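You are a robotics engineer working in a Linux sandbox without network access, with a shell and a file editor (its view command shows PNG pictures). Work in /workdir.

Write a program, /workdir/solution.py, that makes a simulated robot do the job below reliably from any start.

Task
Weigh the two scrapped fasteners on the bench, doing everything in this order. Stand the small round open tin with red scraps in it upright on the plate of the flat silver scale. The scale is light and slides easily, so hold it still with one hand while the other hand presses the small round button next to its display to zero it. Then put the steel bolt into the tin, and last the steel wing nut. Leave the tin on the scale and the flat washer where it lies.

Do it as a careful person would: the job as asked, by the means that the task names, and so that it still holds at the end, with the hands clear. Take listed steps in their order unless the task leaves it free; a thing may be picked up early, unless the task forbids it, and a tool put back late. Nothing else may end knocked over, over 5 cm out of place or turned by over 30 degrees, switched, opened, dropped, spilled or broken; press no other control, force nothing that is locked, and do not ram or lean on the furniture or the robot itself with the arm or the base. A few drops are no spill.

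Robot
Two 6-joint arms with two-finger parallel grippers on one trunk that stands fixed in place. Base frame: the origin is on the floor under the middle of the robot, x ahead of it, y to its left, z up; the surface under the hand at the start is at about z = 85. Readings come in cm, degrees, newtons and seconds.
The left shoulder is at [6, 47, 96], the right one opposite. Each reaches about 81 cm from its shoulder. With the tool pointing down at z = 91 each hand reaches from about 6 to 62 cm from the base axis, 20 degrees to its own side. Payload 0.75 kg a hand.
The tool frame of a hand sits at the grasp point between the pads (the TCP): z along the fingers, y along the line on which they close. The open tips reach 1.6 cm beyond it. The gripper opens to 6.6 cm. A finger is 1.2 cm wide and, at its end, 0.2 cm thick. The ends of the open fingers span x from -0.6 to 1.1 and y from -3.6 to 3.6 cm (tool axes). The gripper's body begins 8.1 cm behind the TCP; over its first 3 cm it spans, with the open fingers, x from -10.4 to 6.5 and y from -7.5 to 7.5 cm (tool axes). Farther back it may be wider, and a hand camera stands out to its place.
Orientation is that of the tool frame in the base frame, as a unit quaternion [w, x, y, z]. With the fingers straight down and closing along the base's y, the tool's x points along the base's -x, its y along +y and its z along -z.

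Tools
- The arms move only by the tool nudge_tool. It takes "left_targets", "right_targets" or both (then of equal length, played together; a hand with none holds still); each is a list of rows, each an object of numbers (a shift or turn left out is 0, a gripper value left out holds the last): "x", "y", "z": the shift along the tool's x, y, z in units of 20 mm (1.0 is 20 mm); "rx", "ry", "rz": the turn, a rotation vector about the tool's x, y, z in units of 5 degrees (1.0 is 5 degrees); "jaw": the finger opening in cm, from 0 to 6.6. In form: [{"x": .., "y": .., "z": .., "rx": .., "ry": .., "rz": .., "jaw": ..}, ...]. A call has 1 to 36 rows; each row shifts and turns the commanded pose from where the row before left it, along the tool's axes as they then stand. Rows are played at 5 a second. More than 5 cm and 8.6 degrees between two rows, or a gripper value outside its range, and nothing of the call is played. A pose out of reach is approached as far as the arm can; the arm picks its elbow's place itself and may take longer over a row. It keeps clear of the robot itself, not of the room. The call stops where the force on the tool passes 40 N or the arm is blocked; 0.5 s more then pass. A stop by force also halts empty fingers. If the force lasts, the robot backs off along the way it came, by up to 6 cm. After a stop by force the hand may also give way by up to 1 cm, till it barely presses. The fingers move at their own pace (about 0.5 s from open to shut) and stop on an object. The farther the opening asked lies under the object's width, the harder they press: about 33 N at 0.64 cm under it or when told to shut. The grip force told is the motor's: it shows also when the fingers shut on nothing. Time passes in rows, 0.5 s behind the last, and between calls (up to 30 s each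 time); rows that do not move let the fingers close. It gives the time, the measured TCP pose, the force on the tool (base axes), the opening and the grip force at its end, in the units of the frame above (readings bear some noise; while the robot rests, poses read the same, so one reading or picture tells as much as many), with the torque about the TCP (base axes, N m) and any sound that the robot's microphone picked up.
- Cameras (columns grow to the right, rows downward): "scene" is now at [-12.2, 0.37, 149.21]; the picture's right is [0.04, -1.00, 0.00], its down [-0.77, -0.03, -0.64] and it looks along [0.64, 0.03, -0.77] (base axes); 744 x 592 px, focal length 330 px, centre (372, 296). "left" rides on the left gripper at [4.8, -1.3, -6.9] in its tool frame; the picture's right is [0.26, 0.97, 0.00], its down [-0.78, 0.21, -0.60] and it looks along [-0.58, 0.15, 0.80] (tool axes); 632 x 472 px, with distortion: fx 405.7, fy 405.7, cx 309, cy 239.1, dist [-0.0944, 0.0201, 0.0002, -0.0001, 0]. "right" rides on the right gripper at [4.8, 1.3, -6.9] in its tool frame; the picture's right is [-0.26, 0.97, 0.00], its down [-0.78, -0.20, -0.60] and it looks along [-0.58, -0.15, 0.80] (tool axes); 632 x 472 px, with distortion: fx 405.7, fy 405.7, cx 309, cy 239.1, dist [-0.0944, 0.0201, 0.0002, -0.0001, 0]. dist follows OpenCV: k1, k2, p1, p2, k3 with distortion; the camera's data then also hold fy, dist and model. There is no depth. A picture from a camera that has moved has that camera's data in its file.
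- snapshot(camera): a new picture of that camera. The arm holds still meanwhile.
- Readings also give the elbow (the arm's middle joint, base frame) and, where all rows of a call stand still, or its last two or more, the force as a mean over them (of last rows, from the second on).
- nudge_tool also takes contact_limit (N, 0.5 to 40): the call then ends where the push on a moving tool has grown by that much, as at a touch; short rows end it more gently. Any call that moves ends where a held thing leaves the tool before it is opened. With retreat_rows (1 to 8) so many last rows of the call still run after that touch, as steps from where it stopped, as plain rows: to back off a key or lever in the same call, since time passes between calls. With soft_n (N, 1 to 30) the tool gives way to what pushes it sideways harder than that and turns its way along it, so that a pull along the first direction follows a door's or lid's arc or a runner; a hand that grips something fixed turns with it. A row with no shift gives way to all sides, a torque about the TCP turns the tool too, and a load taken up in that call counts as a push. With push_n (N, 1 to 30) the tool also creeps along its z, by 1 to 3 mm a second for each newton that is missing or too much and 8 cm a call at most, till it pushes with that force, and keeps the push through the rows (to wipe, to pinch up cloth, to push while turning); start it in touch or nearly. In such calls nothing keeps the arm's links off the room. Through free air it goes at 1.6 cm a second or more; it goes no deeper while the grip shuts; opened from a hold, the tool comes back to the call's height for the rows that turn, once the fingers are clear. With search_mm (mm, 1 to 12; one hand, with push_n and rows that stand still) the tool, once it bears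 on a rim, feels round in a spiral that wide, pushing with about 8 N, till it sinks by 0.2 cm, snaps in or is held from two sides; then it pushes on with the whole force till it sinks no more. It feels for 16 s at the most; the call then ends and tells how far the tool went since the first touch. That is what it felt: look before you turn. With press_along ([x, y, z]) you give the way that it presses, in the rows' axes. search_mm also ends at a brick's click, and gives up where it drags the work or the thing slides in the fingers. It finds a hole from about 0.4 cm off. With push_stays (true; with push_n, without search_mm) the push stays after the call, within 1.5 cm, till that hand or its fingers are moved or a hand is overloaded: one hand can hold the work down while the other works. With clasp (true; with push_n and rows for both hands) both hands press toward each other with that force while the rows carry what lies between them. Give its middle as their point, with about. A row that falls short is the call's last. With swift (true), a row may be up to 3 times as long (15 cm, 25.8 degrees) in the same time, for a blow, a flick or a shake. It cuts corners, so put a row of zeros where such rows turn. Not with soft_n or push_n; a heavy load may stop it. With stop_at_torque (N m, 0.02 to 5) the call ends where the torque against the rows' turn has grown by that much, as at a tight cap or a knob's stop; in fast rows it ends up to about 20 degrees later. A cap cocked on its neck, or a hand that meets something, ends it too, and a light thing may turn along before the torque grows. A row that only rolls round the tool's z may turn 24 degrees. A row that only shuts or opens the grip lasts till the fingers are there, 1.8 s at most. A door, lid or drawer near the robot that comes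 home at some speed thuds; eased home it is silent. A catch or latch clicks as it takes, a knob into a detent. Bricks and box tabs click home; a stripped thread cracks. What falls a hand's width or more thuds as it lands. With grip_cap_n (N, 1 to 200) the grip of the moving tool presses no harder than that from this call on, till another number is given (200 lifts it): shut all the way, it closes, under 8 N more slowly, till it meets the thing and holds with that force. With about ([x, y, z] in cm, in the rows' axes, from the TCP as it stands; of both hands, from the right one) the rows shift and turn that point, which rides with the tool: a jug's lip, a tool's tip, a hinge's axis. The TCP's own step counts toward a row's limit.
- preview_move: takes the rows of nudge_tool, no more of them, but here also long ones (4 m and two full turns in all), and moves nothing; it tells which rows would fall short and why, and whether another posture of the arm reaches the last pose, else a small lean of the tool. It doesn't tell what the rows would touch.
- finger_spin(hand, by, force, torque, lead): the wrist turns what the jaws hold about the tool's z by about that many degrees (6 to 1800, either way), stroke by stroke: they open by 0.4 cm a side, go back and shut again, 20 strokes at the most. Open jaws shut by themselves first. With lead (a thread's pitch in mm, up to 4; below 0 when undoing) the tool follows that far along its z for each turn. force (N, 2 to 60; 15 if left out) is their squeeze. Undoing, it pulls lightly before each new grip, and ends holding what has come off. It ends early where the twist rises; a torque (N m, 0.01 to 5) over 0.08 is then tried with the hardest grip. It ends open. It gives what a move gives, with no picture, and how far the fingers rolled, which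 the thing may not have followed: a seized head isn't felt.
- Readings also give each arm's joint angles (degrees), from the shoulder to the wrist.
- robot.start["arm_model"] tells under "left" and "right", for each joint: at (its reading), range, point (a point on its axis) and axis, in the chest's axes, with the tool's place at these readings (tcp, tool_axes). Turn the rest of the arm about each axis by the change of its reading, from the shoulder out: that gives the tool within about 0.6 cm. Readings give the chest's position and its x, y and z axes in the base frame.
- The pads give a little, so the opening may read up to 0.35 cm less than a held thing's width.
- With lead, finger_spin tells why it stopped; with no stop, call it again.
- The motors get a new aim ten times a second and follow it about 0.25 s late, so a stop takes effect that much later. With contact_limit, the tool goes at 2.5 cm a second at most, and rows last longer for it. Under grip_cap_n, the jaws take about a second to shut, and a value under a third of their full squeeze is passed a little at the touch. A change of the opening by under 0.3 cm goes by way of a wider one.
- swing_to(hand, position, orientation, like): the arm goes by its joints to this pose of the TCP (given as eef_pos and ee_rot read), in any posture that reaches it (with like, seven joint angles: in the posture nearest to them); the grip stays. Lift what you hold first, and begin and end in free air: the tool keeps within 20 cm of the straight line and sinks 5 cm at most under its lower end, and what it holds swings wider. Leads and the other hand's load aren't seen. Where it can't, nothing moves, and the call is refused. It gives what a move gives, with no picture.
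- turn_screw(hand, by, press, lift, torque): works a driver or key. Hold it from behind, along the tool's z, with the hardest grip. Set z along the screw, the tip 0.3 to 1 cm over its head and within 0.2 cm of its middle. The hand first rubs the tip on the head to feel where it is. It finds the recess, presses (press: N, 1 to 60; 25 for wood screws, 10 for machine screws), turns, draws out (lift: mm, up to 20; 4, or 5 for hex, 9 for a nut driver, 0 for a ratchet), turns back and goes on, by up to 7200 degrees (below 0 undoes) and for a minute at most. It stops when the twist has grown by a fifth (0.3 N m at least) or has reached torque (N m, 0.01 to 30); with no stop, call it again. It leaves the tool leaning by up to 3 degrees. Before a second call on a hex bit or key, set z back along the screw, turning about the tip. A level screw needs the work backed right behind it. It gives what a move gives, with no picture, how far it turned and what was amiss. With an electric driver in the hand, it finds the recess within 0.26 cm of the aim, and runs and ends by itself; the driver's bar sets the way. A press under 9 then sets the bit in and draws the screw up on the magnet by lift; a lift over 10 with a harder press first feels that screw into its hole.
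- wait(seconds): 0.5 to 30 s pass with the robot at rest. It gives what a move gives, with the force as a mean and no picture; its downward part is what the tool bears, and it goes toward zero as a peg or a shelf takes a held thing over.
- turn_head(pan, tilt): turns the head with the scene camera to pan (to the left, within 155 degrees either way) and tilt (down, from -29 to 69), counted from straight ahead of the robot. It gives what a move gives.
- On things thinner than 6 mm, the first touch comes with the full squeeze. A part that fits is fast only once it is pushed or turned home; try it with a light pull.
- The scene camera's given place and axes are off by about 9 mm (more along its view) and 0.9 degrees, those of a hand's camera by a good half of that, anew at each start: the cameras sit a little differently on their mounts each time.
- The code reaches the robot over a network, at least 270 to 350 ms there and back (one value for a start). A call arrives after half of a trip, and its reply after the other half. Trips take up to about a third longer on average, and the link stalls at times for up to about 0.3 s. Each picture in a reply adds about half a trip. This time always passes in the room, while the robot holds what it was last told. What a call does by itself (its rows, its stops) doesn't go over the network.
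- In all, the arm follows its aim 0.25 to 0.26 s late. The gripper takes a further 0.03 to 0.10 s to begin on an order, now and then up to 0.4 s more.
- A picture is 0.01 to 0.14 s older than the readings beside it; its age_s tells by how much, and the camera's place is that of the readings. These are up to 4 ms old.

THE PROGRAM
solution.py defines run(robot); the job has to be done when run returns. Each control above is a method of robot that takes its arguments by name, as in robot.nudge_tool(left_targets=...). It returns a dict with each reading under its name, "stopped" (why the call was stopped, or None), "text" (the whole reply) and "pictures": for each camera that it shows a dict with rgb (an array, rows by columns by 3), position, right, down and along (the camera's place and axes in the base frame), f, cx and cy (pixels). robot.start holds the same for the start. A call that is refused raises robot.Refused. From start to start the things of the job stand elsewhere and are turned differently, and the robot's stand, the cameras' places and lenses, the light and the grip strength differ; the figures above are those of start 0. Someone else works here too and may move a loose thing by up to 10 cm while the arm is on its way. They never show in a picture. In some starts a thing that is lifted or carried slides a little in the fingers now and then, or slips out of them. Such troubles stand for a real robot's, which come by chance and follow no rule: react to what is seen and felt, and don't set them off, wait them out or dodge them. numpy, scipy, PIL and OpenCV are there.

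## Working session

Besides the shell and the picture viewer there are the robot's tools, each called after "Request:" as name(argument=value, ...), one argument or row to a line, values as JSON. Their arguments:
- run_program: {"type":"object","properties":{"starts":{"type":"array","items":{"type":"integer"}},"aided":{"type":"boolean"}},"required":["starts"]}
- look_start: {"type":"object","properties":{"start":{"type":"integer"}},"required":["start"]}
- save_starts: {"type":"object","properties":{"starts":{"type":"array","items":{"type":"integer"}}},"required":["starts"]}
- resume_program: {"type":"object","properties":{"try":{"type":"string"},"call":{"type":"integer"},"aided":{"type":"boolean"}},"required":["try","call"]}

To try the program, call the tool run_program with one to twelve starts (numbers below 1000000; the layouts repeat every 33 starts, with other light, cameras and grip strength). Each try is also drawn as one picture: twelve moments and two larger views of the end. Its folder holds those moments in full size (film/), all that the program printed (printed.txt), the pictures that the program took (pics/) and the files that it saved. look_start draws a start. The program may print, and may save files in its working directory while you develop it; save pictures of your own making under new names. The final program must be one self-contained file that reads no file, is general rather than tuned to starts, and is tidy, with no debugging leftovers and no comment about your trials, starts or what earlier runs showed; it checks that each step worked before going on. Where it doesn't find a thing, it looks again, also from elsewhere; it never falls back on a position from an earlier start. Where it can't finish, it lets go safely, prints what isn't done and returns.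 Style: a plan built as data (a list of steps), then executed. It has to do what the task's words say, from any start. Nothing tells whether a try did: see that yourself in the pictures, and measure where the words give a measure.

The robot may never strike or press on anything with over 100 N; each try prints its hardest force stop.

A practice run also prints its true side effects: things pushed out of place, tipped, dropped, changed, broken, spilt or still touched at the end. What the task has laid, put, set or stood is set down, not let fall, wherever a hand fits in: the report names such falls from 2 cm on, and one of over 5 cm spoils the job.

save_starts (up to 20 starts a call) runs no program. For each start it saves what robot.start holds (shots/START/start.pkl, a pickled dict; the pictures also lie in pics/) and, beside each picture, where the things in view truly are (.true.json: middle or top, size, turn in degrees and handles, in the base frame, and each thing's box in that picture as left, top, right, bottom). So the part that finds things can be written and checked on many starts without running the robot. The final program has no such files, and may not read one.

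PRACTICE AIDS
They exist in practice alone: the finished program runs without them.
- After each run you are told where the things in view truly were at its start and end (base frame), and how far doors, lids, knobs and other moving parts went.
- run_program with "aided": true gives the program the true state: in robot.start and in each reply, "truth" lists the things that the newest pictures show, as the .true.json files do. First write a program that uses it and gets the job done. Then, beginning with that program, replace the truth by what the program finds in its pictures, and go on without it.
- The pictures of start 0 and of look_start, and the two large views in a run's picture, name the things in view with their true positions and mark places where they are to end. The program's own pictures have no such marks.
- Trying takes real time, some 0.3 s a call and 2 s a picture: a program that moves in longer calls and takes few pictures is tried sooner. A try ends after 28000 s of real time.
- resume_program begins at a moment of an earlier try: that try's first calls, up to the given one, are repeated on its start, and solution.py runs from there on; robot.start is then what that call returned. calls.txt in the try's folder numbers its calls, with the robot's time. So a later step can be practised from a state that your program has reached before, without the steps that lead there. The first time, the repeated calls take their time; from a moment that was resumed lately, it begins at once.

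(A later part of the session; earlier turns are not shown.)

```bash
cd /workdir && cat src/e_plan.py src/f_job.py
```

```text
# ---------------------------------------------------------------- choosing how to grip

Way = namedtuple("Way", "cost above at jaw", defaults=[None])
NO_WAY = Way(np.inf, None, None)


def clearance(points, scale, tin, into_tin=False):
    """The least distance of these points from the scale and from the tin, or from its wall when reaching in."""
    radius = np.linalg.norm((points - tin[:3])[:, :2], axis=1)
    aside = TIN_RADIUS - 0.15 - 0.06 * (tin[2] - points[:, 2]) - radius if into_tin else radius - TIN_RADIUS
    from_scale = np.inf if scale is None else np.maximum(scale_gap(scale, points), points[:, 2] - PLATE).min()
    return min(np.maximum(aside, points[:, 2] - tin[2]).min(), from_scale)


def resting(pose, jaw, height):
    """The pose lowered or raised until the lowest part of the fingertips is at this height."""
    tips = pose.locate(np.concatenate([finger_shape(side, jaw, 0) for side in (-1, 1)]))
    return pose.shifted((height - tips[:, 2].min()) * UP)


def plan_part_grip(arm, part, place, scale, tin):
    """The most upright way to close the fingers across a fastener."""
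    on_bench = place[2] < PLATE
    leans = [(0, 0)] + list(itertools.product(range(4, 41, 4), range(0, 360, 20)))
    options = []
    for flip, twist, (lean, toward) in itertools.product((0, 180), part.twists, leans):
        yaw, toward = place[3] + flip + twist, arm.azimuth(place) + toward
        slant = lean * abs(np.sin(np.radians(toward - yaw)))
        roll = abs(wrap(yaw - arm.azimuth(place)))
        options.append((0.5 * lean + slant + 0.3 * abs(twist) + 0.01 * roll, yaw, lean, toward))
    for jaw, margin, penalty in ((PART_JAW, 1.2, 0), (NARROW_JAW, 0.2, 20)):
        shape = hand_shape(jaw)
        for cost, yaw, lean, toward in sorted(options):
            at = arm.posed(place[:3] - 0.3 * UP, yaw, lean * heading(toward))
            at = resting(at.drawn_back(-0.4), jaw, place[2] - PART_HEIGHT)
            above = at.drawn_back(5.0)
            if arm.reaches(at, 0.9) and arm.reaches(above, 0.5) and all(
                    clearance(pose.locate(shape), scale if on_bench else None, tin) > margin for pose in (at, above)):
                return Way(cost + penalty, above, at, jaw)
    return NO_WAY


def held_shape(part, lean):
    """The corners of a fastener, in the frame of a tool that has gripped it with this forward lean."""
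    length, width, height = part.half_size
    return TIP + box_points((-length, length), (-width, width), (-height, 0.0)) * [1, 0.5, 1] @ turn([0, -lean, 0])


def plan_insertion(arm, load, tin):
    """The way to bring a held fastener deepest into the tin without touching its wall."""
    shape = np.concatenate([hand_shape(RELEASE_JAW), load])
    outward = heading(arm.azimuth(tin))
    best = NO_WAY
    for lean, roll, offset in itertools.product(range(0, 40, 3), range(-120, 121, 30), (0.0, -0.4, 0.4, 0.8, 1.2)):
        rim = arm.posed(tin[:3] + offset * outward, arm.azimuth(tin) + roll, lean * outward)
        effort = 0.1 * lean + 0.003 * abs(roll) + 0.3 * abs(offset) + 0.8 * max(arm.overreach(rim) + 2.0, 0)
        hanging = tin[2] - rim.locate(load)[:, 2].min()
        for depth in np.arange(DEEPEST - 0.5 * hanging, 1.9, -0.25):
            cost = effort + 8 * (DEEPEST - depth)
            at = rim.shifted(-depth * UP)
            if cost >= best.cost or not arm.reaches(at, 0.2):
                break
            for slant in (0.0, 0.5, 1.0):
                above = at.drawn_back(slant * (depth + hanging)).at_height(tin[2] + hanging + 2.0)
                if cost < best.cost and arm.reaches(above) and all(
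                        clearance(at.toward(above, share).locate(shape), None, tin, True) > 0.45
                        for share in (0, 0.25, 0.5, 0.75)):
                    best = Way(cost, above, at)
    return best


def wall_pinch(arm, tin, yaw, side, lean):
    """The pose that pinches the tin's wall, the tin to one side, the hand leaning along the wall."""
    along, inward = heading(yaw), side * heading(yaw + 90)
    depth = PINCH_DEPTH * np.cos(np.radians(lean))
    ahead = 0.5 * depth * np.tan(np.radians(lean))
    return arm.posed(tin[:3] - (TIN_RADIUS - 0.15) * inward + ahead * along - depth * UP, yaw,
                     lean * along + TIN_TAPER * inward)


def plan_tin_carry(arm, tin, goal):
    """The most upright pinch that reaches the tin and its goal: (cost, pinch at the tin, pinch at the goal)."""
    for lean in range(0, 40, 3):
        plans = []
        for side in (-1, 1):
            ends = []
            for place in (tin, goal):
                azimuth, options = arm.azimuth(place), []
                for yaw in azimuth + np.arange(-130, 131, 10):
                    pose = wall_pinch(arm, place, yaw, side, lean)
                    if arm.reaches(pose.at_height(max(tin[2], goal[2])), 0.3):
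                        far_side = -side * heading(yaw + 90)[0]
                        options.append((abs(yaw - azimuth) / 90 + 2 * far_side, (yaw, side, lean)))
                ends.append(min(options, default=(np.inf, None)))
            plans.append((ends[0][0] + ends[1][0], ends[0][1], ends[1][1]))
        awkwardness, start, end = min(plans, key=lambda plan: plan[0])
        if np.isfinite(awkwardness):
            return lean, start, end
    return np.inf, None, None


def plan_fingertip(arm, scale, spot, tin):
    """The way to set the shut fingertips on a spot of the scale, leaning away from the other hand."""
    point = on_thing(scale, spot)
    across, outward = heading(scale[3] - 90 * np.sign(spot[1])), heading(arm.azimuth(point))
    for lean in range(0, 45, 3):
        at = arm.posed(point, scale[3], lean * outward + max(20 - lean * outward @ across, 0) * across)
        tips = at.locate(np.concatenate([finger_shape(side, 0, 0) for side in (-1, 1)]))
        at = at.shifted(point - tips[tips[:, 2] < tips[:, 2].min() + 0.15].mean(0))
        above = at.drawn_back(1.5).at_height(at.tip[2] + 4.5)
        if arm.reaches(at.shifted(1.5 * UP), 0.5) and clearance(at.locate(hand_shape(0)), None, tin) > 0.5:
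            return Way(lean, above, at)
    raise StepFailed(f"the {arm.side} hand can't reach the scale")


# ---------------------------------------------------------------- the job

class Job:
    """The robot at the bench. `scale` and `tin` are where the scene camera saw them last."""

    def __init__(self, robot):
        self.robot, self.readings = robot, dict(robot.start)
        self.left, self.right = self.arms = [Arm(robot, self.readings, side) for side in ("left", "right")]
        self.head = self.scene = self.scale = self.tin = self.display = None
        self.last_seen, self.display_before = {}, {}

    def other(self, arm):
        return self.right if arm is self.left else self.left

    def nearest_arm(self, point):
        return min(self.arms, key=lambda arm: apart(point, arm.shoulder))

    def park(self, arm):
        """Move a hand aside, empty and wide open, where it hides nothing."""
        if arm.holds():
            self.put_back(arm)
        arm.picked_at = None
        aside = Pose(arm.shoulder + (19.0, 3.0 * np.sign(arm.shoulder[1]), 12.0))
        arm.travel(aside, SAFE_HEIGHT, 3.0)
        arm.set_jaw(WIDE_OPEN)

    # Finding things

    def scene_view(self, head):
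        if head != self.head:
            self.robot.turn_head(pan=head[0], tilt=head[1])
            self.head = head
        return View(self.robot.snapshot(camera="scene")["pictures"]["scene"])

    def survey(self, heads=HEAD_POSES):
        """Find the scale and the tin with the scene camera."""
        for arm in self.arms:
            self.park(arm)
        for head in heads:
            view = self.scene_view(head)
            scale = find(view, SCALE_OUTLINE, (*BENCH_MIDDLE, PLATE), BENCH_HALF, range(-90, 91, 6))
            tin = find(view, TIN_OUTLINE, (*BENCH_MIDDLE, PLATE + TIN_HEIGHT), BENCH_HALF, height_doubt=3.0)
            if scale.support > 0.45 and tin.support > 0.6:
                on_plate, on_bench = (crossing(view, tin.place[:3], z + TIN_HEIGHT) for z in (PLATE, BENCH))
                self.scene, self.scale = view, scale.place
                self.tin = np.r_[on_plate if scale_gap(self.scale, on_plate) < -2 else on_bench, 0]
                return
        raise StepFailed("the scale or the upright tin can't be seen")

    def tin_on_pan(self):
        local = (self.tin[:3] - on_thing(self.scale, PAN)) @ turn(self.scale[3] * UP)
        return np.abs(local[:2]).max() < 3.2

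    def scale_views(self, arm):
        """Hand camera views of the whole scale, each with the scale's place. They also calibrate that arm."""
        for distance, twist in ((26, 0), (28, 35), (28, -35)):
            expected = self.scale + arm.scene_offset
            arm.travel(arm.viewpoint(on_thing(expected, (-6.5, 0, 0)), distance, expected[3] + twist), SAFE_HEIGHT, 2.0)
            view = arm.look()
            sighting = find(view, SCALE_OUTLINE, expected, (13, 13), expected[3] + np.arange(-21, 22, 3),
                            height_doubt=2.0, tilt_doubt=5.0)
            if arm.calibrated and sighting.support > 0.55:
                place = arm.learn(view, sighting, PLATE)
                if apart(place, self.scale) > 5.5:
                    raise StepFailed("the scale has been moved")
                arm.scene_offset = (place - self.scale) * (1, 1, 0, 1)
                yield view, place

    def sight_scale(self, arm):
        for _, place in self.scale_views(arm):
            return place
        raise StepFailed(f"the {arm.side} camera doesn't find the scale")

    def ready(self, arm):
        if not arm.scene_offset.any():
            self.sight_scale(arm)

    def sight_tin(self, arm, expected, half):
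        sighting = find(arm.look(), TIN_OUTLINE, expected, (half, half), height_doubt=0.3, tilt_doubt=0.4)
        if sighting.support < 0.55:
            raise StepFailed("the tin isn't where it was seen")
        return sighting.place

    def likely_spots(self, part, surface):
        """Where the scene camera suggests that a fastener lies."""
        blobs = spot_blobs(self.scene, BENCH_MIDDLE, BENCH_HALF, surface, self.scale, self.tin)
        blobs = [blob for blob in blobs if blob.width > 1.5 and blob.length < 9]
        blobs.sort(key=lambda blob: -blob.length if part is BOLT else blob.shade)
        return [blob.place for blob in blobs[:4]]

    def plate_spots(self, part):
        corners = on_thing(self.scale, [(x, y, PART_HEIGHT) for x in (-6, 6) for y in (-6, 6)])
        return self.likely_spots(part, PLATE) + [np.r_[corner, 0] for corner in corners]

    def other_spots(self, part):
        """What the scene camera suggests with the head turned elsewhere, then spots all over the bench."""
        for head in HEAD_POSES[1:]:
            self.survey([head] + HEAD_POSES)
            yield from self.likely_spots(part, BENCH)
        spots = level_grid((42, 0, BENCH + PART_HEIGHT), (14, 45), 14).reshape(-1, 3)
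        last = self.last_seen.get(part.name, self.scale)
        for spot in sorted(spots, key=lambda spot: apart(spot, last)):
            if scale_gap(self.scale, spot) > -4:
                yield np.r_[spot, 0]

    def sight_part(self, arm, part, near):
        view, scale = arm.look(), self.scale + arm.scene_offset
        sighting = find_scale_near(view, scale)
        offset = (sighting.place if sighting.support > 0.5 else scale) - self.scale
        surface = BENCH if near[2] < PLATE else PLATE
        return find_part(view, part, near, surface, self.scale + offset, self.tin + offset, part.name in self.last_seen)

    def free_spot(self):
        """A clear spot on the bench that both hands reach, for passing a thing from one to the other."""
        step = 0.25
        grid = level_grid((*BENCH_MIDDLE, BENCH), BENCH_HALF, step)
        free = open_bench(self.scene, grid, step, self.scale, self.tin)
        for blob in spot_blobs(self.scene, BENCH_MIDDLE, BENCH_HALF, BENCH, self.scale, self.tin):
            free &= np.linalg.norm((grid - blob.place[:3])[..., :2], axis=-1) > 3.0
        room = cv2.distanceTransform(np.pad(free, 1).astype(np.uint8), cv2.DIST_L2, 3)[1:-1, 1:-1] * step
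        stretch = np.max([np.linalg.norm((grid - arm.shoulder)[..., :2], axis=-1) for arm in self.arms], 0)
        return np.r_[grid.reshape(-1, 3)[(stretch + 5 * np.maximum(6.5 - room, 0)).argmin()], 0]

    # Handling things

    def grip(self, arm, name, carry_height):
        arm.picked_at, arm.carry_height = arm.pose(), carry_height
        arm.set_jaw(0.0)
        self.check_grip(arm, name)

    def check_grip(self, arm, name):
        if not arm.holds():
            raise StepFailed(f"the {name} isn't in the {arm.side} hand")

    def let_go(self, arm, opening):
        arm.set_jaw(opening)
        arm.picked_at = None

    def set_down(self, arm, pose):
        """From above a pose, lower what the hand holds until it rests there, and let go."""
        arm.land(pose, 3.0, 0.7)
        self.let_go(arm, PINCH_JAW)
        arm.move(arm.pose().drawn_back(4.0), 1.5, 1.5)

    def put_back(self, arm):
        """Return what a hand holds to where it was picked up."""
        spot = arm.picked_at
        if apart(spot.tip, arm.pose().tip) > 2:
            arm.travel(spot.shifted(4.0 * UP), arm.carry_height, 1.5, 2.0)
        self.set_down(arm, spot)

    def recover(self):
        """Put back whatever is held and take both hands out of the way."""
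        for arm in self.arms:
            for _ in range(3):
                try:
                    self.park(arm)
                    break
                except (StepFailed, self.robot.Refused) as trouble:
                    print(f"While backing off: {trouble}")

    # The tin

    def stand_tin(self):
        for _ in range(3):
            self.survey()
            if self.tin_on_pan():
                return
            self.carry_tin(*self.plan_tin_move())
        raise StepFailed("the tin doesn't stand on the plate")

    def plan_tin_move(self):
        """The arm that moves the tin next, and where to: the plate or, if that is too far, a spot on the way."""
        pan = on_thing(self.scale, PAN)
        pull = -sum(max(apart(pan, arm.shoulder) - 58, 0) * heading(arm.azimuth(pan)) for arm in self.arms)
        goal = np.r_[pan + pull * 1.5 / max(np.linalg.norm(pull), 1.5) + TIN_HEIGHT * UP, 0]
        arm = self.nearest_arm(self.tin)
        self.ready(arm)
        leans = [plan_tin_carry(each, self.tin + each.scene_offset, goal + each.scene_offset)[0]
                 for each in (arm, self.other(arm))]
        if leans[1] + 10 < leans[0]:
            self.park(arm)
            return self.other(arm), goal
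        return arm, goal if leans[0] <= MAX_TIN_LEAN else self.free_spot() + (0, 0, TIN_HEIGHT, 0)

    def carry_tin(self, arm, goal):
        self.ready(arm)
        tin, goal = self.tin + arm.scene_offset, goal + arm.scene_offset
        arm.travel(arm.viewpoint(tin, 21), SAFE_HEIGHT, 2.0)
        tin = self.sight_tin(arm, tin, 12)
        arm.set_jaw(PINCH_JAW)
        _, start, end = plan_tin_carry(arm, tin, goal)
        if start is None:
            raise StepFailed("the tin or its goal is out of reach")
        arm.travel(wall_pinch(arm, tin, *start).drawn_back(PINCH_DEPTH + 3.3), SAFE_HEIGHT)
        seen = self.sight_tin(arm, tin, 4)
        if apart(seen, tin) > 2:
            raise StepFailed("the tin has been moved")
        pinch = wall_pinch(arm, seen, *start)
        above = pinch.drawn_back(PINCH_DEPTH + 1.3)
        arm.move(above, 0.3)
        if arm.lower(above, pinch) > 0.9:
            raise StepFailed("the fingers didn't get astride the tin's wall")
        foot_to_tip = arm.pose().tip[2] - seen[2] + TIN_HEIGHT
        self.grip(arm, "tin", PLATE + 2.6 + foot_to_tip)

        landing = wall_pinch(arm, goal, *end).at_height(goal[2] - TIN_HEIGHT + foot_to_tip)
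        arm.move(arm.pose().at_height(arm.carry_height), 0.5, 1.2)
        self.check_grip(arm, "tin")
        corner = arm.pose().toward(landing.at_height(arm.carry_height), 0.6)
        corner.tip[0] = min(corner.tip[0], pinch.tip[0])
        for pose in (corner, landing.at_height(arm.carry_height)):
            arm.move(pose, 1.5, 2.0)
            self.check_grip(arm, "tin")
        now = fit(self.scene_view(self.head), SCALE_OUTLINE, self.scale)
        if now.support < 0.25 or apart(now.place, self.scale) > 0.8:
            raise StepFailed("the scale has been moved")
        self.set_down(arm, landing)

    # The scale

    def touch_scale(self, arm, scale, spot, force, **options):
        """Set a hand's shut fingertips on a spot of the scale."""
        tin = self.tin + arm.scene_offset
        arm.set_jaw(0.0)
        arm.travel(plan_fingertip(arm, scale, spot, tin).above, SAFE_HEIGHT)
        sighting = find_scale_near(arm.look(), scale)
        if sighting.support < 0.5:
            raise StepFailed("the scale isn't where it was seen")
        at = plan_fingertip(arm, sighting.place, spot, tin).at
        if abs(arm.land(at, force, **options)) > 1.2:
            raise StepFailed(f"the {arm.side} hand didn't meet the scale")
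        return sighting.place

    def zero_scale(self):
        self.stand_tin()
        presser, holder = self.right, self.left
        scale = self.sight_scale(presser)
        self.park(presser)
        self.touch_scale(holder, self.sight_scale(holder), HOLD_SPOT, 6.0, push_stays=True)
        self.touch_scale(presser, scale, BUTTON, 4.0)
        presser.move(presser.pose().at_height(PLATE + 5.0), 1.5)
        self.robot.wait(seconds=2.0)
        self.park(presser)
        self.display = self.look_at_display(presser)
        if not shows_zero(self.display):
            raise StepFailed("the display doesn't show zero")

    def look_at_display(self, first):
        """The text on the display, from the first view without glare or else from the one with least."""
        best = Text(np.inf, None)
        for arm in (first, self.other(first)):
            self.park(self.other(arm))
            for view, scale in self.scale_views(arm):
                best = min(best, read_display(view, scale), key=lambda text: text.glare)
                if best.glare < 0.33:
                    return best.ink
        if best.ink is None:
            raise StepFailed("the display can't be read")
        return best.ink

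    def weight_added(self, part, arm):
        """Whether the display has changed since the fastener's turn came."""
        self.display = self.look_at_display(arm)
        return not same_text(self.display, self.display_before[part.name])

    # The fasteners

    def put_in_tin(self, part):
        self.display_before.setdefault(part.name, self.display)
        for _ in range(3):
            self.stand_tin()
            place = self.find_fastener(part, self.likely_spots(part, BENCH))
            if place is None and part.name in self.last_seen and self.weight_added(part, self.right):
                # It has left the fingers over the scale, so it is in the tin unless it lies on the plate.
                place = self.find_fastener(part, self.plate_spots(part))
                if place is None:
                    return
            if place is None:
                place = self.find_fastener(part, self.other_spots(part))
            if place is None:
                raise StepFailed(f"the {part.name} can't be found")
            arm, relay = self.choose_arm(part, place)
            load = self.pick_up(arm, part, place + arm.scene_offset)
            if relay:
                self.pass_on(arm, part)
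            else:
                self.insert(arm, part, load)
                if self.weight_added(part, arm):
                    return
                raise StepFailed(f"the display shows no weight of the {part.name}")
        raise StepFailed(f"the {part.name} is still on the bench")

    def choose_arm(self, part, place):
        """The arm that picks a fastener up, and whether it had better pass it on to the other arm."""
        grips, insertions = {}, {}
        for arm in self.arms:
            scale, tin = self.scale + arm.scene_offset, self.tin + arm.scene_offset
            grips[arm] = plan_part_grip(arm, part, place + arm.scene_offset, scale, tin).cost
            insertions[arm] = plan_insertion(arm, held_shape(part, 0), tin).cost
        options = [(grips[arm] + (RELAY_COST + insertions[self.other(arm)] if relay else insertions[arm]), arm, relay)
                   for arm in self.arms for relay in (False, True)]
        cost, arm, relay = min(options, key=lambda option: option[0])
        if not np.isfinite(cost):
            raise StepFailed(f"the {part.name} lies where no hand can grip it")
        return arm, relay

    def find_fastener(self, part, spots):
        """Look closely at these spots until the fastener shows; its place as the scene camera counts, or None."""
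        for spot in spots:
            arm = self.nearest_arm(spot)
            if apart(spot, arm.shoulder) < MAX_REACH:
                self.park(self.other(arm))
                arm.travel(arm.viewpoint(spot + arm.scene_offset, 21), SAFE_HEIGHT, 2.0)
                place = self.sight_part(arm, part, spot + arm.scene_offset)
                if place is not None:
                    return place - arm.scene_offset
        return None

    def pick_up(self, arm, part, place):
        """Returns the held fastener's shape in the tool frame."""
        scale, tin = self.scale + arm.scene_offset, self.tin + arm.scene_offset
        self.park(self.other(arm))
        arm.set_jaw(PART_JAW)
        for _ in range(3):
            way = plan_part_grip(arm, part, place, scale, tin)
            if way is NO_WAY:
                raise StepFailed(f"the {part.name} lies out of the {arm.side} hand's reach")
            arm.travel(way.above, SAFE_HEIGHT, 0.6)
            before, place = place, self.sight_part(arm, part, place)
            if place is None:
                raise StepFailed(f"the {part.name} isn't where it was seen")
            twist = wrap(place[3] - before[3], 180)
            if apart(place, before) < 1.5 and abs(twist) < 20:
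                break
        at = Pose(way.at.tip + place[:3] - before[:3], way.at.yaw + twist, way.at.lean)
        arm.set_jaw(way.jaw)
        self.last_seen[part.name] = place
        if abs(arm.land(at, 3.0)) > 1.5:
            raise StepFailed(f"the fingers didn't get down beside the {part.name}")
        if abs(at.axes[2, 1]) > 0.1:
            # Slanted fingers leave the bench as they close, so they follow it down once more.
            arm.set_jaw(1.8)
            arm.touch_down(at.tip[2], 3.0)
        self.grip(arm, part.name, SAFE_HEIGHT + 0.5)
        if arm.read("finger_gap") > part.thickest:
            raise StepFailed(f"the {part.name} sits awry in the fingers")
        arm.move(arm.pose().drawn_back(3.0), 1.2, 1.5)
        self.check_grip(arm, part.name)
        return held_shape(part, at.lean @ heading(at.yaw)[:2])

    def pass_on(self, arm, part):
        spot = self.free_spot() + arm.scene_offset
        grip = arm.picked_at
        twist = wrap(arm.azimuth(spot) - arm.azimuth(grip.tip))
        landing = Pose((*spot[:2], grip.tip[2] if grip.tip[2] < PLATE else grip.tip[2] - PLATE + BENCH),
                       grip.yaw + twist, turn(twist * UP)[:2, :2] @ grip.lean)
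        clear_way = scale_gap(self.scale + arm.scene_offset, np.linspace(grip.tip, landing.tip, 20)).min() > 7
        arm.travel(landing.shifted(4.0 * UP), BENCH + 5.0 if clear_way else arm.carry_height, 1.5, 2.0)
        self.check_grip(arm, part.name)
        self.set_down(arm, landing)
        self.last_seen[part.name] = spot

    def insert(self, arm, part, load):
        tin = self.tin + arm.scene_offset
        way = plan_insertion(arm, load, tin)
        if way is NO_WAY:
            raise StepFailed(f"the {arm.side} hand can't reach into the tin")
        arm.travel(way.above, arm.carry_height, 1.0, 2.0)
        self.check_grip(arm, part.name)
        seen = self.sight_tin(arm, tin, 4)
        way = plan_insertion(arm, load, seen)
        if way is NO_WAY:
            raise StepFailed(f"the {arm.side} hand can't reach into the tin")
        arm.move(way.above, 0.35, 1.5)
        short = arm.lower(way.above, way.at)
        self.check_grip(arm, part.name)
        if short > 2.0:
            arm.move(way.above)
            raise StepFailed(f"the {part.name} met something on its way into the tin")
        self.let_go(arm, min(arm.read("finger_gap") + 0.8, RELEASE_JAW + 0.3))
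        arm.move(way.above, 1.5, 1.5)
        arm.move(way.above.at_height(SAFE_HEIGHT), 1.5)
        arm.set_jaw(WIDE_OPEN)

    def clear_hands(self):
        self.survey()
        if not self.tin_on_pan():
            raise StepFailed("the tin no longer stands on the plate")


Step = namedtuple("Step", "goal action arguments")
PLAN = [
    Step("stand the tin on the scale", Job.stand_tin, ()),
    Step("hold the scale and zero it", Job.zero_scale, ()),
    Step("put the bolt into the tin", Job.put_in_tin, (BOLT,)),
    Step("put the wing nut into the tin", Job.put_in_tin, (WING_NUT,)),
    Step("leave the tin on the scale with the hands clear", Job.clear_hands, ()),
]


def run(robot):
    job = Job(robot)
    for index, step in enumerate(PLAN):
        for _ in range(ATTEMPTS):
            try:
                step.action(job, *step.arguments)
                print(f"Done: {step.goal}")
                break
            except (StepFailed, robot.Refused) as trouble:
                print(f"Trying to {step.goal}: {trouble}")
                job.recover()
        else:
            print("Not done: " + "; ".join(step.goal for step in PLAN[index:]))
            return
```

Request:
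run_program(
  starts=[230,233,236,239,242,245],
  aided=true,
)

```text
start 230: the program ran to its end; ended at 328 s after 192 calls; force stops 0; side effects: none; picture: runs/020_start230/film.png
truly, at the start (base frame, cm): scrap tin middle [27.3, 23.6, 88.5], turned -103.0 degrees; check scale pan top [37.6, -9.7, 86.8], turned -56.0 degrees; check scale middle [36.1, -10.7, 85.9], turned -56.0 degrees; check scale tare button middle [32.0, -20.1, 86.9], slid to -0.0 (shut 0.0, open 0.2); bolt middle [32.1, -34.3, 85.9], turned 169.0 degrees; wing nut middle [45.5, -38.0, 86.0], turned -45.0 degrees; washer middle [27.0, 7.9, 85.1], turned -90.0 degrees; used post cap middle [29.1, 22.6, 86.0], turned -103.0 degrees; used post cap middle [27.3, 23.6, 86.0], turned -103.0 degrees; used post cap middle [25.5, 24.6, 86.0], turned -103.0 degrees; right bench drawer middle [37.9, 10.0, 71.9], slid to 0.0 (shut 0.0, open 38.0)
truly, at the end (base frame, cm): scrap tin middle [37.2, -8.7, 90.3], turned -114.0 degrees; check scale middle [36.1, -10.7, 85.9], turned -56.0 degrees; check scale tare button middle [32.0, -20.1, 86.9], slid to -0.0 (shut 0.0, open 0.2); bolt middle [37.4, -9.0, 88.7], turned -130.0 degrees; dark tray middle [61.5, 53.0, 87.5], turned -88.0 degrees
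truly, parts that move: check scale tare button slides from 0 (shut) to 2 (open) mm: -0 at the start, -0 to 2 on the way, -0 at the end; right bench drawer slides from 0 (shut) to 380 (open) mm: 0 at the start, 0 to 0 on the way, 0 at the end; lane dial turns from -135 (shut) to 135 (open) degrees: -135 at the start, -135 to -135 on the way, -135 at the end; START key slides from 0 (shut) to 5 (open) mm: -0 at the start, -0 to -0 on the way, -0 at the end; STOP key slides from 0 (shut) to 5 (open) mm: -0 at the start, -0 to -0 on the way, -0 at the end; direction dial turns from -40 (shut) to 40 (open) degrees: 40 at the start, 40 to 40 on the way, 40 at the end; emergency stop slides from 0 (shut) to 8 (open) mm: 0 at the start, 0 to 0 on the way, 0 at the end; main switch of the conveyor turns from -40 (shut) to 40 (open) degrees: -40 at the start, -40 to -40 on the way, -40 at the end
Done: stand the tin on the scale
Done: hold the scale and zero it
Trying to put the bolt into the tin: the right arm was stopped: stopped in row 6 (right hand): the held thing left the tool; the commanded pose is now the measured one
Trying to put the bolt into the tin: the right arm was stopped: stopped in row 6 (right hand): the held thing left the tool; the commanded pose is now the measured one
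Done: put the bolt into the tin
Done: put the wing nut into the tin
Done: leave the tin on the scale with the hands clear

start 233: the program ran to its end; ended at 279 s after 161 calls; force stops 0; side effects: post cap tipped; picture: runs/020_start233/film.png
truly, at the start (base frame, cm): scrap tin middle [27.7, 28.8, 88.5], turned -35.0 degrees; check scale pan top [39.1, -2.5, 86.8], turned -82.0 degrees; check scale middle [37.3, -2.8, 85.9], turned -82.0 degrees; check scale tare button middle [29.6, -9.5, 86.9], slid to -0.0 (shut 0.0, open 0.2); bolt middle [35.0, -30.4, 85.9], turned 96.0 degrees; wing nut middle [33.7, -22.2, 86.0], turned 53.0 degrees; washer middle [27.0, 12.4, 85.1], turned -90.0 degrees; used post cap middle [27.7, 28.8, 86.0], turned -35.0 degrees; used post cap middle [29.3, 30.1, 86.0], turned -35.0 degrees; right bench drawer middle [37.9, 10.0, 71.9], slid to 0.0 (shut 0.0, open 38.0)
truly, at the end (base frame, cm): scrap tin middle [38.2, -2.2, 90.3], turned -65.0 degrees; check scale middle [37.3, -2.8, 85.9], turned -82.0 degrees; check scale tare button middle [29.6, -9.5, 86.9], slid to -0.0 (shut 0.0, open 0.2); wing nut middle [38.0, -2.3, 90.3], turned 55.0 degrees; dark tray middle [61.5, 53.0, 87.5], turned -89.0 degrees
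truly, parts that move: check scale tare button slides from 0 (shut) to 2 (open) mm: -0 at the start, -0 to 1.5 on the way, -0 at the end; right bench drawer slides from 0 (shut) to 380 (open) mm: 0 at the start, 0 to 0 on the way, 0 at the end; direction dial turns from -40 (shut) to 40 (open) degrees: 40 at the start, 40 to 40 on the way, 40 at the end; lane dial turns from -135 (shut) to 135 (open) degrees: -135 at the start, -135 to -135 on the way, -135 at the end
Done: stand the tin on the scale
Done: hold the scale and zero it
Done: put the bolt into the tin
Done: put the wing nut into the tin
Done: leave the tin on the scale with the hands clear

start 236: the program ran to its end; ended at 399 s after 233 calls; force stops 0; side effects: none; picture: runs/020_start236/film.png
truly, at the start (base frame, cm): scrap tin middle [34.0, 42.4, 88.5], turned 85.0 degrees; check scale pan top [47.5, 6.1, 86.8], turned -62.0 degrees; check scale middle [45.9, 5.3, 85.9], turned -62.0 degrees; check scale tare button middle [41.0, -3.6, 86.9], slid to -0.0 (shut 0.0, open 0.2); bolt middle [28.6, -21.5, 85.9], turned 115.0 degrees; wing nut middle [40.5, -18.4, 86.0], turned -131.0 degrees; washer middle [27.0, 28.1, 85.1], turned -90.0 degrees; used post cap middle [36.0, 41.6, 86.0], turned 85.0 degrees; used post cap middle [34.0, 42.4, 86.0], turned 85.0 degrees; used post cap middle [32.1, 43.2, 86.0], turned 85.0 degrees; right bench drawer middle [37.9, 5.0, 71.9], slid to 0.0 (shut 0.0, open 38.0)
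truly, at the end (base frame, cm): scrap tin middle [46.3, 5.1, 90.3], turned 68.0 degrees; check scale pan top [47.5, 6.1, 86.8], turned -61.0 degrees; check scale middle [45.9, 5.3, 85.9], turned -61.0 degrees; check scale tare button middle [41.0, -3.7, 86.9], slid to -0.0 (shut 0.0, open 0.2); bolt middle [46.9, 4.7, 88.2], turned 84.0 degrees; wing nut middle [48.1, 6.4, 87.9], turned -12.0 degrees; washer middle [27.0, 28.1, 85.1], turned -90.0 degrees; dark tray middle [61.5, 48.0, 87.5], turned -89.0 degrees
truly, parts that move: check scale tare button slides from 0 (shut) to 2 (open) mm: -0 at the start, -0 to 2 on the way, -0 at the end; right bench drawer slides from 0 (shut) to 380 (open) mm: 0 at the start, 0 to 0 on the way, 0 at the end; power switch of the date coder turns from 8 (shut) to -8 (open) degrees: 8 at the start, 8 to 8 on the way, 8 at the end; lane dial turns from -135 (shut) to 135 (open) degrees: -135 at the start, -135 to -135 on the way, -135 at the end; direction dial turns from -40 (shut) to 40 (open) degrees: 40 at the start, 40 to 40 on the way, 40 at the end
Done: stand the tin on the scale
Done: hold the scale and zero it
Done: put the bolt into the tin
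Done: put the wing nut into the tin
Done: leave the tin on the scale with the hands clear

start 239: the program ran to its end; ended at 273 s after 152 calls; force stops 0; side effects: none; picture: runs/020_start239/film.png
truly, at the start (base frame, cm): scrap tin middle [28.8, 31.1, 88.5], turned 160.0 degrees; check scale pan top [33.7, 2.7, 86.8], turned -58.0 degrees; check scale middle [32.2, 1.8, 85.9], turned -58.0 degrees; check scale tare button middle [27.8, -7.4, 86.9], slid to -0.0 (shut 0.0, open 0.2); bolt middle [29.9, -30.9, 85.9], turned 30.0 degrees; wing nut middle [49.8, -21.5, 86.0], turned 50.0 degrees; washer middle [21.3, 20.0, 85.1], turned -90.0 degrees; used post cap middle [28.8, 31.1, 86.0], turned 160.0 degrees; used post cap middle [30.0, 32.8, 86.0], turned 160.0 degrees; right bench drawer middle [37.9, 5.0, 71.9], slid to 0.0 (shut 0.0, open 38.0)
truly, at the end (base frame, cm): scrap tin middle [33.9, 1.9, 90.3], turned 166.0 degrees; check scale middle [32.2, 1.8, 85.9], turned -58.0 degrees; check scale tare button middle [27.8, -7.4, 86.9], slid to -0.0 (shut 0.0, open 0.2); bolt middle [33.7, 1.8, 89.2], turned 57.0 degrees; wing nut middle [35.3, 0.9, 87.8], turned -138.0 degrees; washer middle [21.3, 20.0, 85.1], turned -90.0 degrees; dark tray middle [61.5, 48.0, 87.5], turned -89.0 degrees
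truly, parts that move: check scale tare button slides from 0 (shut) to 2 (open) mm: -0 at the start, -0 to 2 on the way, -0 at the end; right bench drawer slides from 0 (shut) to 380 (open) mm: 0 at the start, 0 to 0 on the way, 0 at the end; lane dial turns from -135 (shut) to 135 (open) degrees: -135 at the start, -135 to -135 on the way, -135 at the end; direction dial turns from -40 (shut) to 40 (open) degrees: 40 at the start, 40 to 40 on the way, 40 at the end; START key slides from 0 (shut) to 5 (open) mm: -0 at the start, -0 to -0 on the way, -0 at the end; STOP key slides from 0 (shut) to 5 (open) mm: -0 at the start, -0 to -0 on the way, -0 at the end; clamp dial turns from -40 (shut) to 40 (open) degrees: -40 at the start, -40 to -40 on the way, -40 at the end; main switch of the conveyor turns from -40 (shut) to 40 (open) degrees: -40 at the start, -40 to -40 on the way, -40 at the end
Done: stand the tin on the scale
Done: hold the scale and zero it
Done: put the bolt into the tin
Done: put the wing nut into the tin
Done: leave the tin on the scale with the hands clear

start 242: the program ran to its end; ended at 349 s after 205 calls; force stops 0; side effects: none; picture: runs/020_start242/film.png
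truly, at the start (base frame, cm): scrap tin middle [33.4, 56.5, 88.5], turned 75.0 degrees; check scale pan top [36.1, 17.5, 86.8], turned -96.0 degrees; check scale middle [34.3, 17.7, 85.9], turned -96.0 degrees; check scale tare button middle [25.1, 13.2, 86.9], slid to -0.0 (shut 0.0, open 0.2); bolt middle [44.0, -9.4, 85.9], turned -32.0 degrees; wing nut middle [56.1, 3.5, 86.0], turned 130.0 degrees; washer middle [27.0, 37.0, 85.1], turned -90.0 degrees; used post cap middle [35.2, 55.4, 86.0], turned 75.0 degrees; used post cap middle [33.4, 56.5, 86.0], turned 75.0 degrees; used post cap middle [31.6, 57.6, 86.0], turned 75.0 degrees; dark tray middle [61.5, 53.0, 87.5], turned -88.0 degrees
truly, at the end (base frame, cm): scrap tin middle [35.1, 16.2, 90.3], turned 67.0 degrees; check scale middle [34.3, 17.7, 85.9], turned -96.0 degrees; check scale tare button middle [25.2, 13.2, 86.9], slid to -0.0 (shut 0.0, open 0.2); bolt middle [34.8, 17.0, 89.2], turned -44.0 degrees; washer middle [27.0, 37.0, 85.1], turned -90.0 degrees; used post cap middle [35.0, 16.2, 87.8], turned 67.0 degrees; used post cap middle [36.6, 15.1, 87.8], turned 69.0 degrees; dark tray middle [61.5, 53.0, 87.5], turned -88.0 degrees
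truly, parts that move: check scale tare button slides from 0 (shut) to 2 (open) mm: -0 at the start, -0 to 2 on the way, -0 at the end; right bench drawer slides from 0 (shut) to 380 (open) mm: 0 at the start, 0 to 0 on the way, 0 at the end; lane dial turns from -135 (shut) to 135 (open) degrees: -135 at the start, -135 to -135 on the way, -135 at the end; direction dial turns from -40 (shut) to 40 (open) degrees: 40 at the start, 40 to 40 on the way, 40 at the end; power switch of the date coder turns from 8 (shut) to -8 (open) degrees: 8 at the start, 8 to 8 on the way, 8 at the end; lever of the date coder turns from 90 (shut) to 0 (open) degrees: 90 at the start, 90 to 90 on the way, 90 at the end; clamp dial turns from -40 (shut) to 40 (open) degrees: -40 at the start, -40 to -40 on the way, -40 at the end
Done: stand the tin on the scale
Done: hold the scale and zero it
Done: put the bolt into the tin
Done: put the wing nut into the tin
Done: leave the tin on the scale with the hands clear

start 245: the program ran to its end; ended at 288 s after 162 calls; force stops 2, the hardest at 40 N; side effects: none; picture: runs/020_start245/film.png
truly, at the start (base frame, cm): scrap tin middle [37.3, 19.5, 88.5], turned 86.0 degrees; check scale pan top [44.8, 4.7, 86.8], turned -90.0 degrees; check scale middle [43.0, 4.7, 85.9], turned -90.0 degrees; check scale tare button middle [34.4, -0.8, 86.9], slid to -0.0 (shut 0.0, open 0.2); bolt middle [22.7, -6.5, 85.9], turned -167.0 degrees; wing nut middle [45.3, -12.4, 86.0], turned 14.0 degrees; used post cap middle [35.3, 20.2, 86.0], turned 86.0 degrees; used post cap middle [37.3, 19.5, 86.0], turned 86.0 degrees; washer middle [27.0, 23.7, 85.1], turned -90.0 degrees; used post cap middle [39.3,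 18.8, 86.0], turned 86.0 degrees; right bench drawer middle [37.9, 5.0, 71.9], slid to 0.0 (shut 0.0, open 38.0)
truly, at the end (base frame, cm): scrap tin middle [43.6, 3.0, 90.3], turned 78.0 degrees; check scale middle [43.0, 4.7, 85.9], turned -90.0 degrees; check scale tare button middle [34.4, -0.8, 86.9], slid to -0.0 (shut 0.0, open 0.2); bolt middle [42.6, 1.6, 88.0], turned 152.0 degrees; washer middle [27.0, 23.7, 85.1], turned -90.0 degrees; dark tray middle [61.5, 48.0, 87.5], turned -89.0 degrees
truly, parts that move: check scale tare button slides from 0 (shut) to 2 (open) mm: -0 at the start, -0 to 2 on the way, -0 at the end; right bench drawer slides from 0 (shut) to 380 (open) mm: 0 at the start, 0 to 0 on the way, 0 at the end; power switch of the date coder turns from 8 (shut) to -8 (open) degrees: 8 at the start, 8 to 8 on the way, 8 at the end; lane dial turns from -135 (shut) to 135 (open) degrees: -135 at the start, -135 to -135 on the way, -135 at the end; direction dial turns from -40 (shut) to 40 (open) degrees: 40 at the start, 40 to 40 on the way, 40 at the end
Done: stand the tin on the scale
Done: hold the scale and zero it
Done: put the bolt into the tin
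Done: put the wing nut into the tin
Done: leave the tin on the scale with the hands clear
```

```bash
cd /workdir && python dev/audit.py runs/020_* 2>&1 | cut -c1-220; cat dev/tr.py; cat dev/audit.py
```

```text
start230 19:gripl 0.33 z88.5 L18 | 28:down z90.6 L18 | 60:click | 91:gripr 0.85 z85.0 L2 | 94:STOP[travel>move stopped in row 6 (right hand): the held thing left the tool; the commanded pose is now the] | 94:GAP 0.00 z99
start233 18:gripl 0.34 z88.3 L6 | 21:GAP 0.68 z93.9 | 21:tintilt 7 | 22:GAP 0.30 z93.0 | 34:down z91.0 L6 | 65:click | 97:gripr 0.84 z85.0 L2 | 114:in z88.9 L2 | 137:gripr 1.18 z85.0 L2 | 152:in z89.4 L2 | END olt:IN nut
start236 19:gripl 0.20 z88.3 L3 | 29:down z90.0 L3 | 69:click | 104:gripr 0.84 z85.0 L2 | 114:down z85.1 L3 | 133:gripl 0.84 z85.0 L2 | 152:in z88.4 L6 | 178:gripr 1.17 z85.0 L2 | 188:down z85.0 L2 | 207:gripl 1.17 z84.9
start239 18:gripl 0.20 z88.4 L6 | 28:down z90.0 L7 | 58:click | 87:gripr 0.86 z85.0 L2 | 104:in z88.8 L6 | 124:gripr 1.17 z85.0 L3 | 142:in z88.4 L4 | 143:g nut->[35.3  0.9 87.8] | END olt:IN nut:IN
start242 19:gripl 0.34 z88.4 L6 | 30:down z90.1 L3 | 69:click | 105:gripr 0.84 z85.2 L3 | 117:down z85.3 L3 | 140:gripl 0.84 z85.3 L3 | 156:in z88.7 L3 | 181:gripl 1.16 z85.7 L29 | 197:in z88.9 L7 | 198:g nut->[33.  14.4
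start245 19:gripl 0.23 z88.5 L2 | 30:down z89.7 L2 | 63:click | 101:gripl 0.84 z85.3 L3 | 105:STOP[travel>move 40N] | 110:STOP[insert>lower 40N] | 113:in z89.1 L9 | 114:bolt->[42.6  1.6 88. ] | 135:gripr 1.15 z84.9 L1 | 
"""Per-call trace with the truth of one thing: tr.py RUN lo hi name"""
import sys,pickle,numpy as np
from scipy.spatial.transform import Rotation as Rot
np.set_printoptions(precision=1,suppress=True,linewidth=200)
L=pickle.load(open(f'/workdir/runs/{sys.argv[1]}/log.pkl','rb'));t0=0
for k in range(int(sys.argv[2]),int(sys.argv[3])+1):
    tag,kw,r=L[k];h='left' if 'left_targets' in kw else 'right' if 'right_targets' in kw else None
    s='%d %s'%(k,'>'.join(tag.split(' ')[-1].split('>')[-2:]))
    if h:
        R=Rot.from_quat(np.roll(r[h+'_ee_rot'],-1)).as_matrix();tip=r[h+'_eef_pos']+R@[.2,0,1.6]
        s+=' %s%d %s F%s g%.2f'%(h[0],len(kw[h+'_targets']),tip,np.round(r[h+'_contact_force']).astype(int),r[h+'_finger_gap'])
    s+=' t%.1f'%r.get('time_s',0)+(' '+r['heard'] if r.get('heard') else '')+(' STOP' if r.get('stopped') else '')
    for t in r.get('truth') or []:
        if any(n in t['name'] for n in sys.argv[4:]) and 'centre' in t: s+=' %s%s/%s'%(t['name'][-3:],np.array(t['centre']),t.get('tilt'))
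    print(s)
import sys,pickle,numpy as np
from scipy.spatial.transform import Rotation as Rot
np.set_printoptions(precision=1,suppress=True,linewidth=200)
for run in sys.argv[1:]:
    run=run.rstrip('/').split('/')[-1]
    L=pickle.load(open(f'/workdir/runs/{run}/log.pkl','rb'));out=[];gap={'left':6.6,'right':6.6};held={};prev=None;pos={}
    for k,(tag,kw,r) in enumerate(L):
        t=tag.split(' ')[-1].split('>')
        h='left' if 'left_targets' in kw else 'right' if 'right_targets' in kw else None
        if r.get('heard'): out.append(f"{k}:{r['heard']}")
        if h:
            R=Rot.from_quat(np.roll(r[h+'_ee_rot'],-1)).as_matrix();tip=r[h+'_eef_pos']+R@[.2,0,1.6];g=r[h+'_finger_gap'];lean=np.degrees(np.arccos(-R[2,2]))
            last=(R,tip)
            if r['stopped']: out.append(f"{k}:STOP[{'>'.join(t[-2:])} {'40N' if '40 N' in r['stopped'] else r['stopped'][:90]}]")
            if 'grip' in t: out.append(f"{k}:grip{h[0]} {g:.2f} z{tip[2]:.1f} L{lean:.0f}");held[h]=g
            elif 'let_go' in t: out.append(f"{k}:{'in' if 'insert' in t else 'down'} z{tip[2]:.1f} L{lean:.0f}");held.pop(h,None)
            elif h in held and abs(g-held[h])>.12: out.append(f"{k}:GAP {g:.2f} z{tip[2]:.1f}");held[h]=g
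            if h in held and g<.05: held.pop(h)
        for T in r.get('truth') or []:
            n=T['name']
            if n in('bolt','wing nut','scrap tin','check scale','washer'):
                c=np.array(T['centre'])
                if n in pos and not held and np.linalg.norm((c-pos[n])[:2])>(.6 if n in('check scale','washer') else 1) and c[2]<93 and pos[n][2]<93 : out.append(f"{k}:{n[-5:]}->{c}")
                pos[n]=c
                if n=='scrap tin' and T.get('tilt',0)>6: out.append(f"{k}:tintilt {T['tilt']}")
    tin=pos['scrap tin'];out.append('END '+' '.join('%s:%s'%(n[-3:],'IN' if np.linalg.norm((pos[n]-tin)[:2])<4 and pos[n][2]<93.5 else 'OUT%s'%pos[n]) for n in('bolt','wing nut') if n in pos))
    print(run[4:],' | '.join(out))
```

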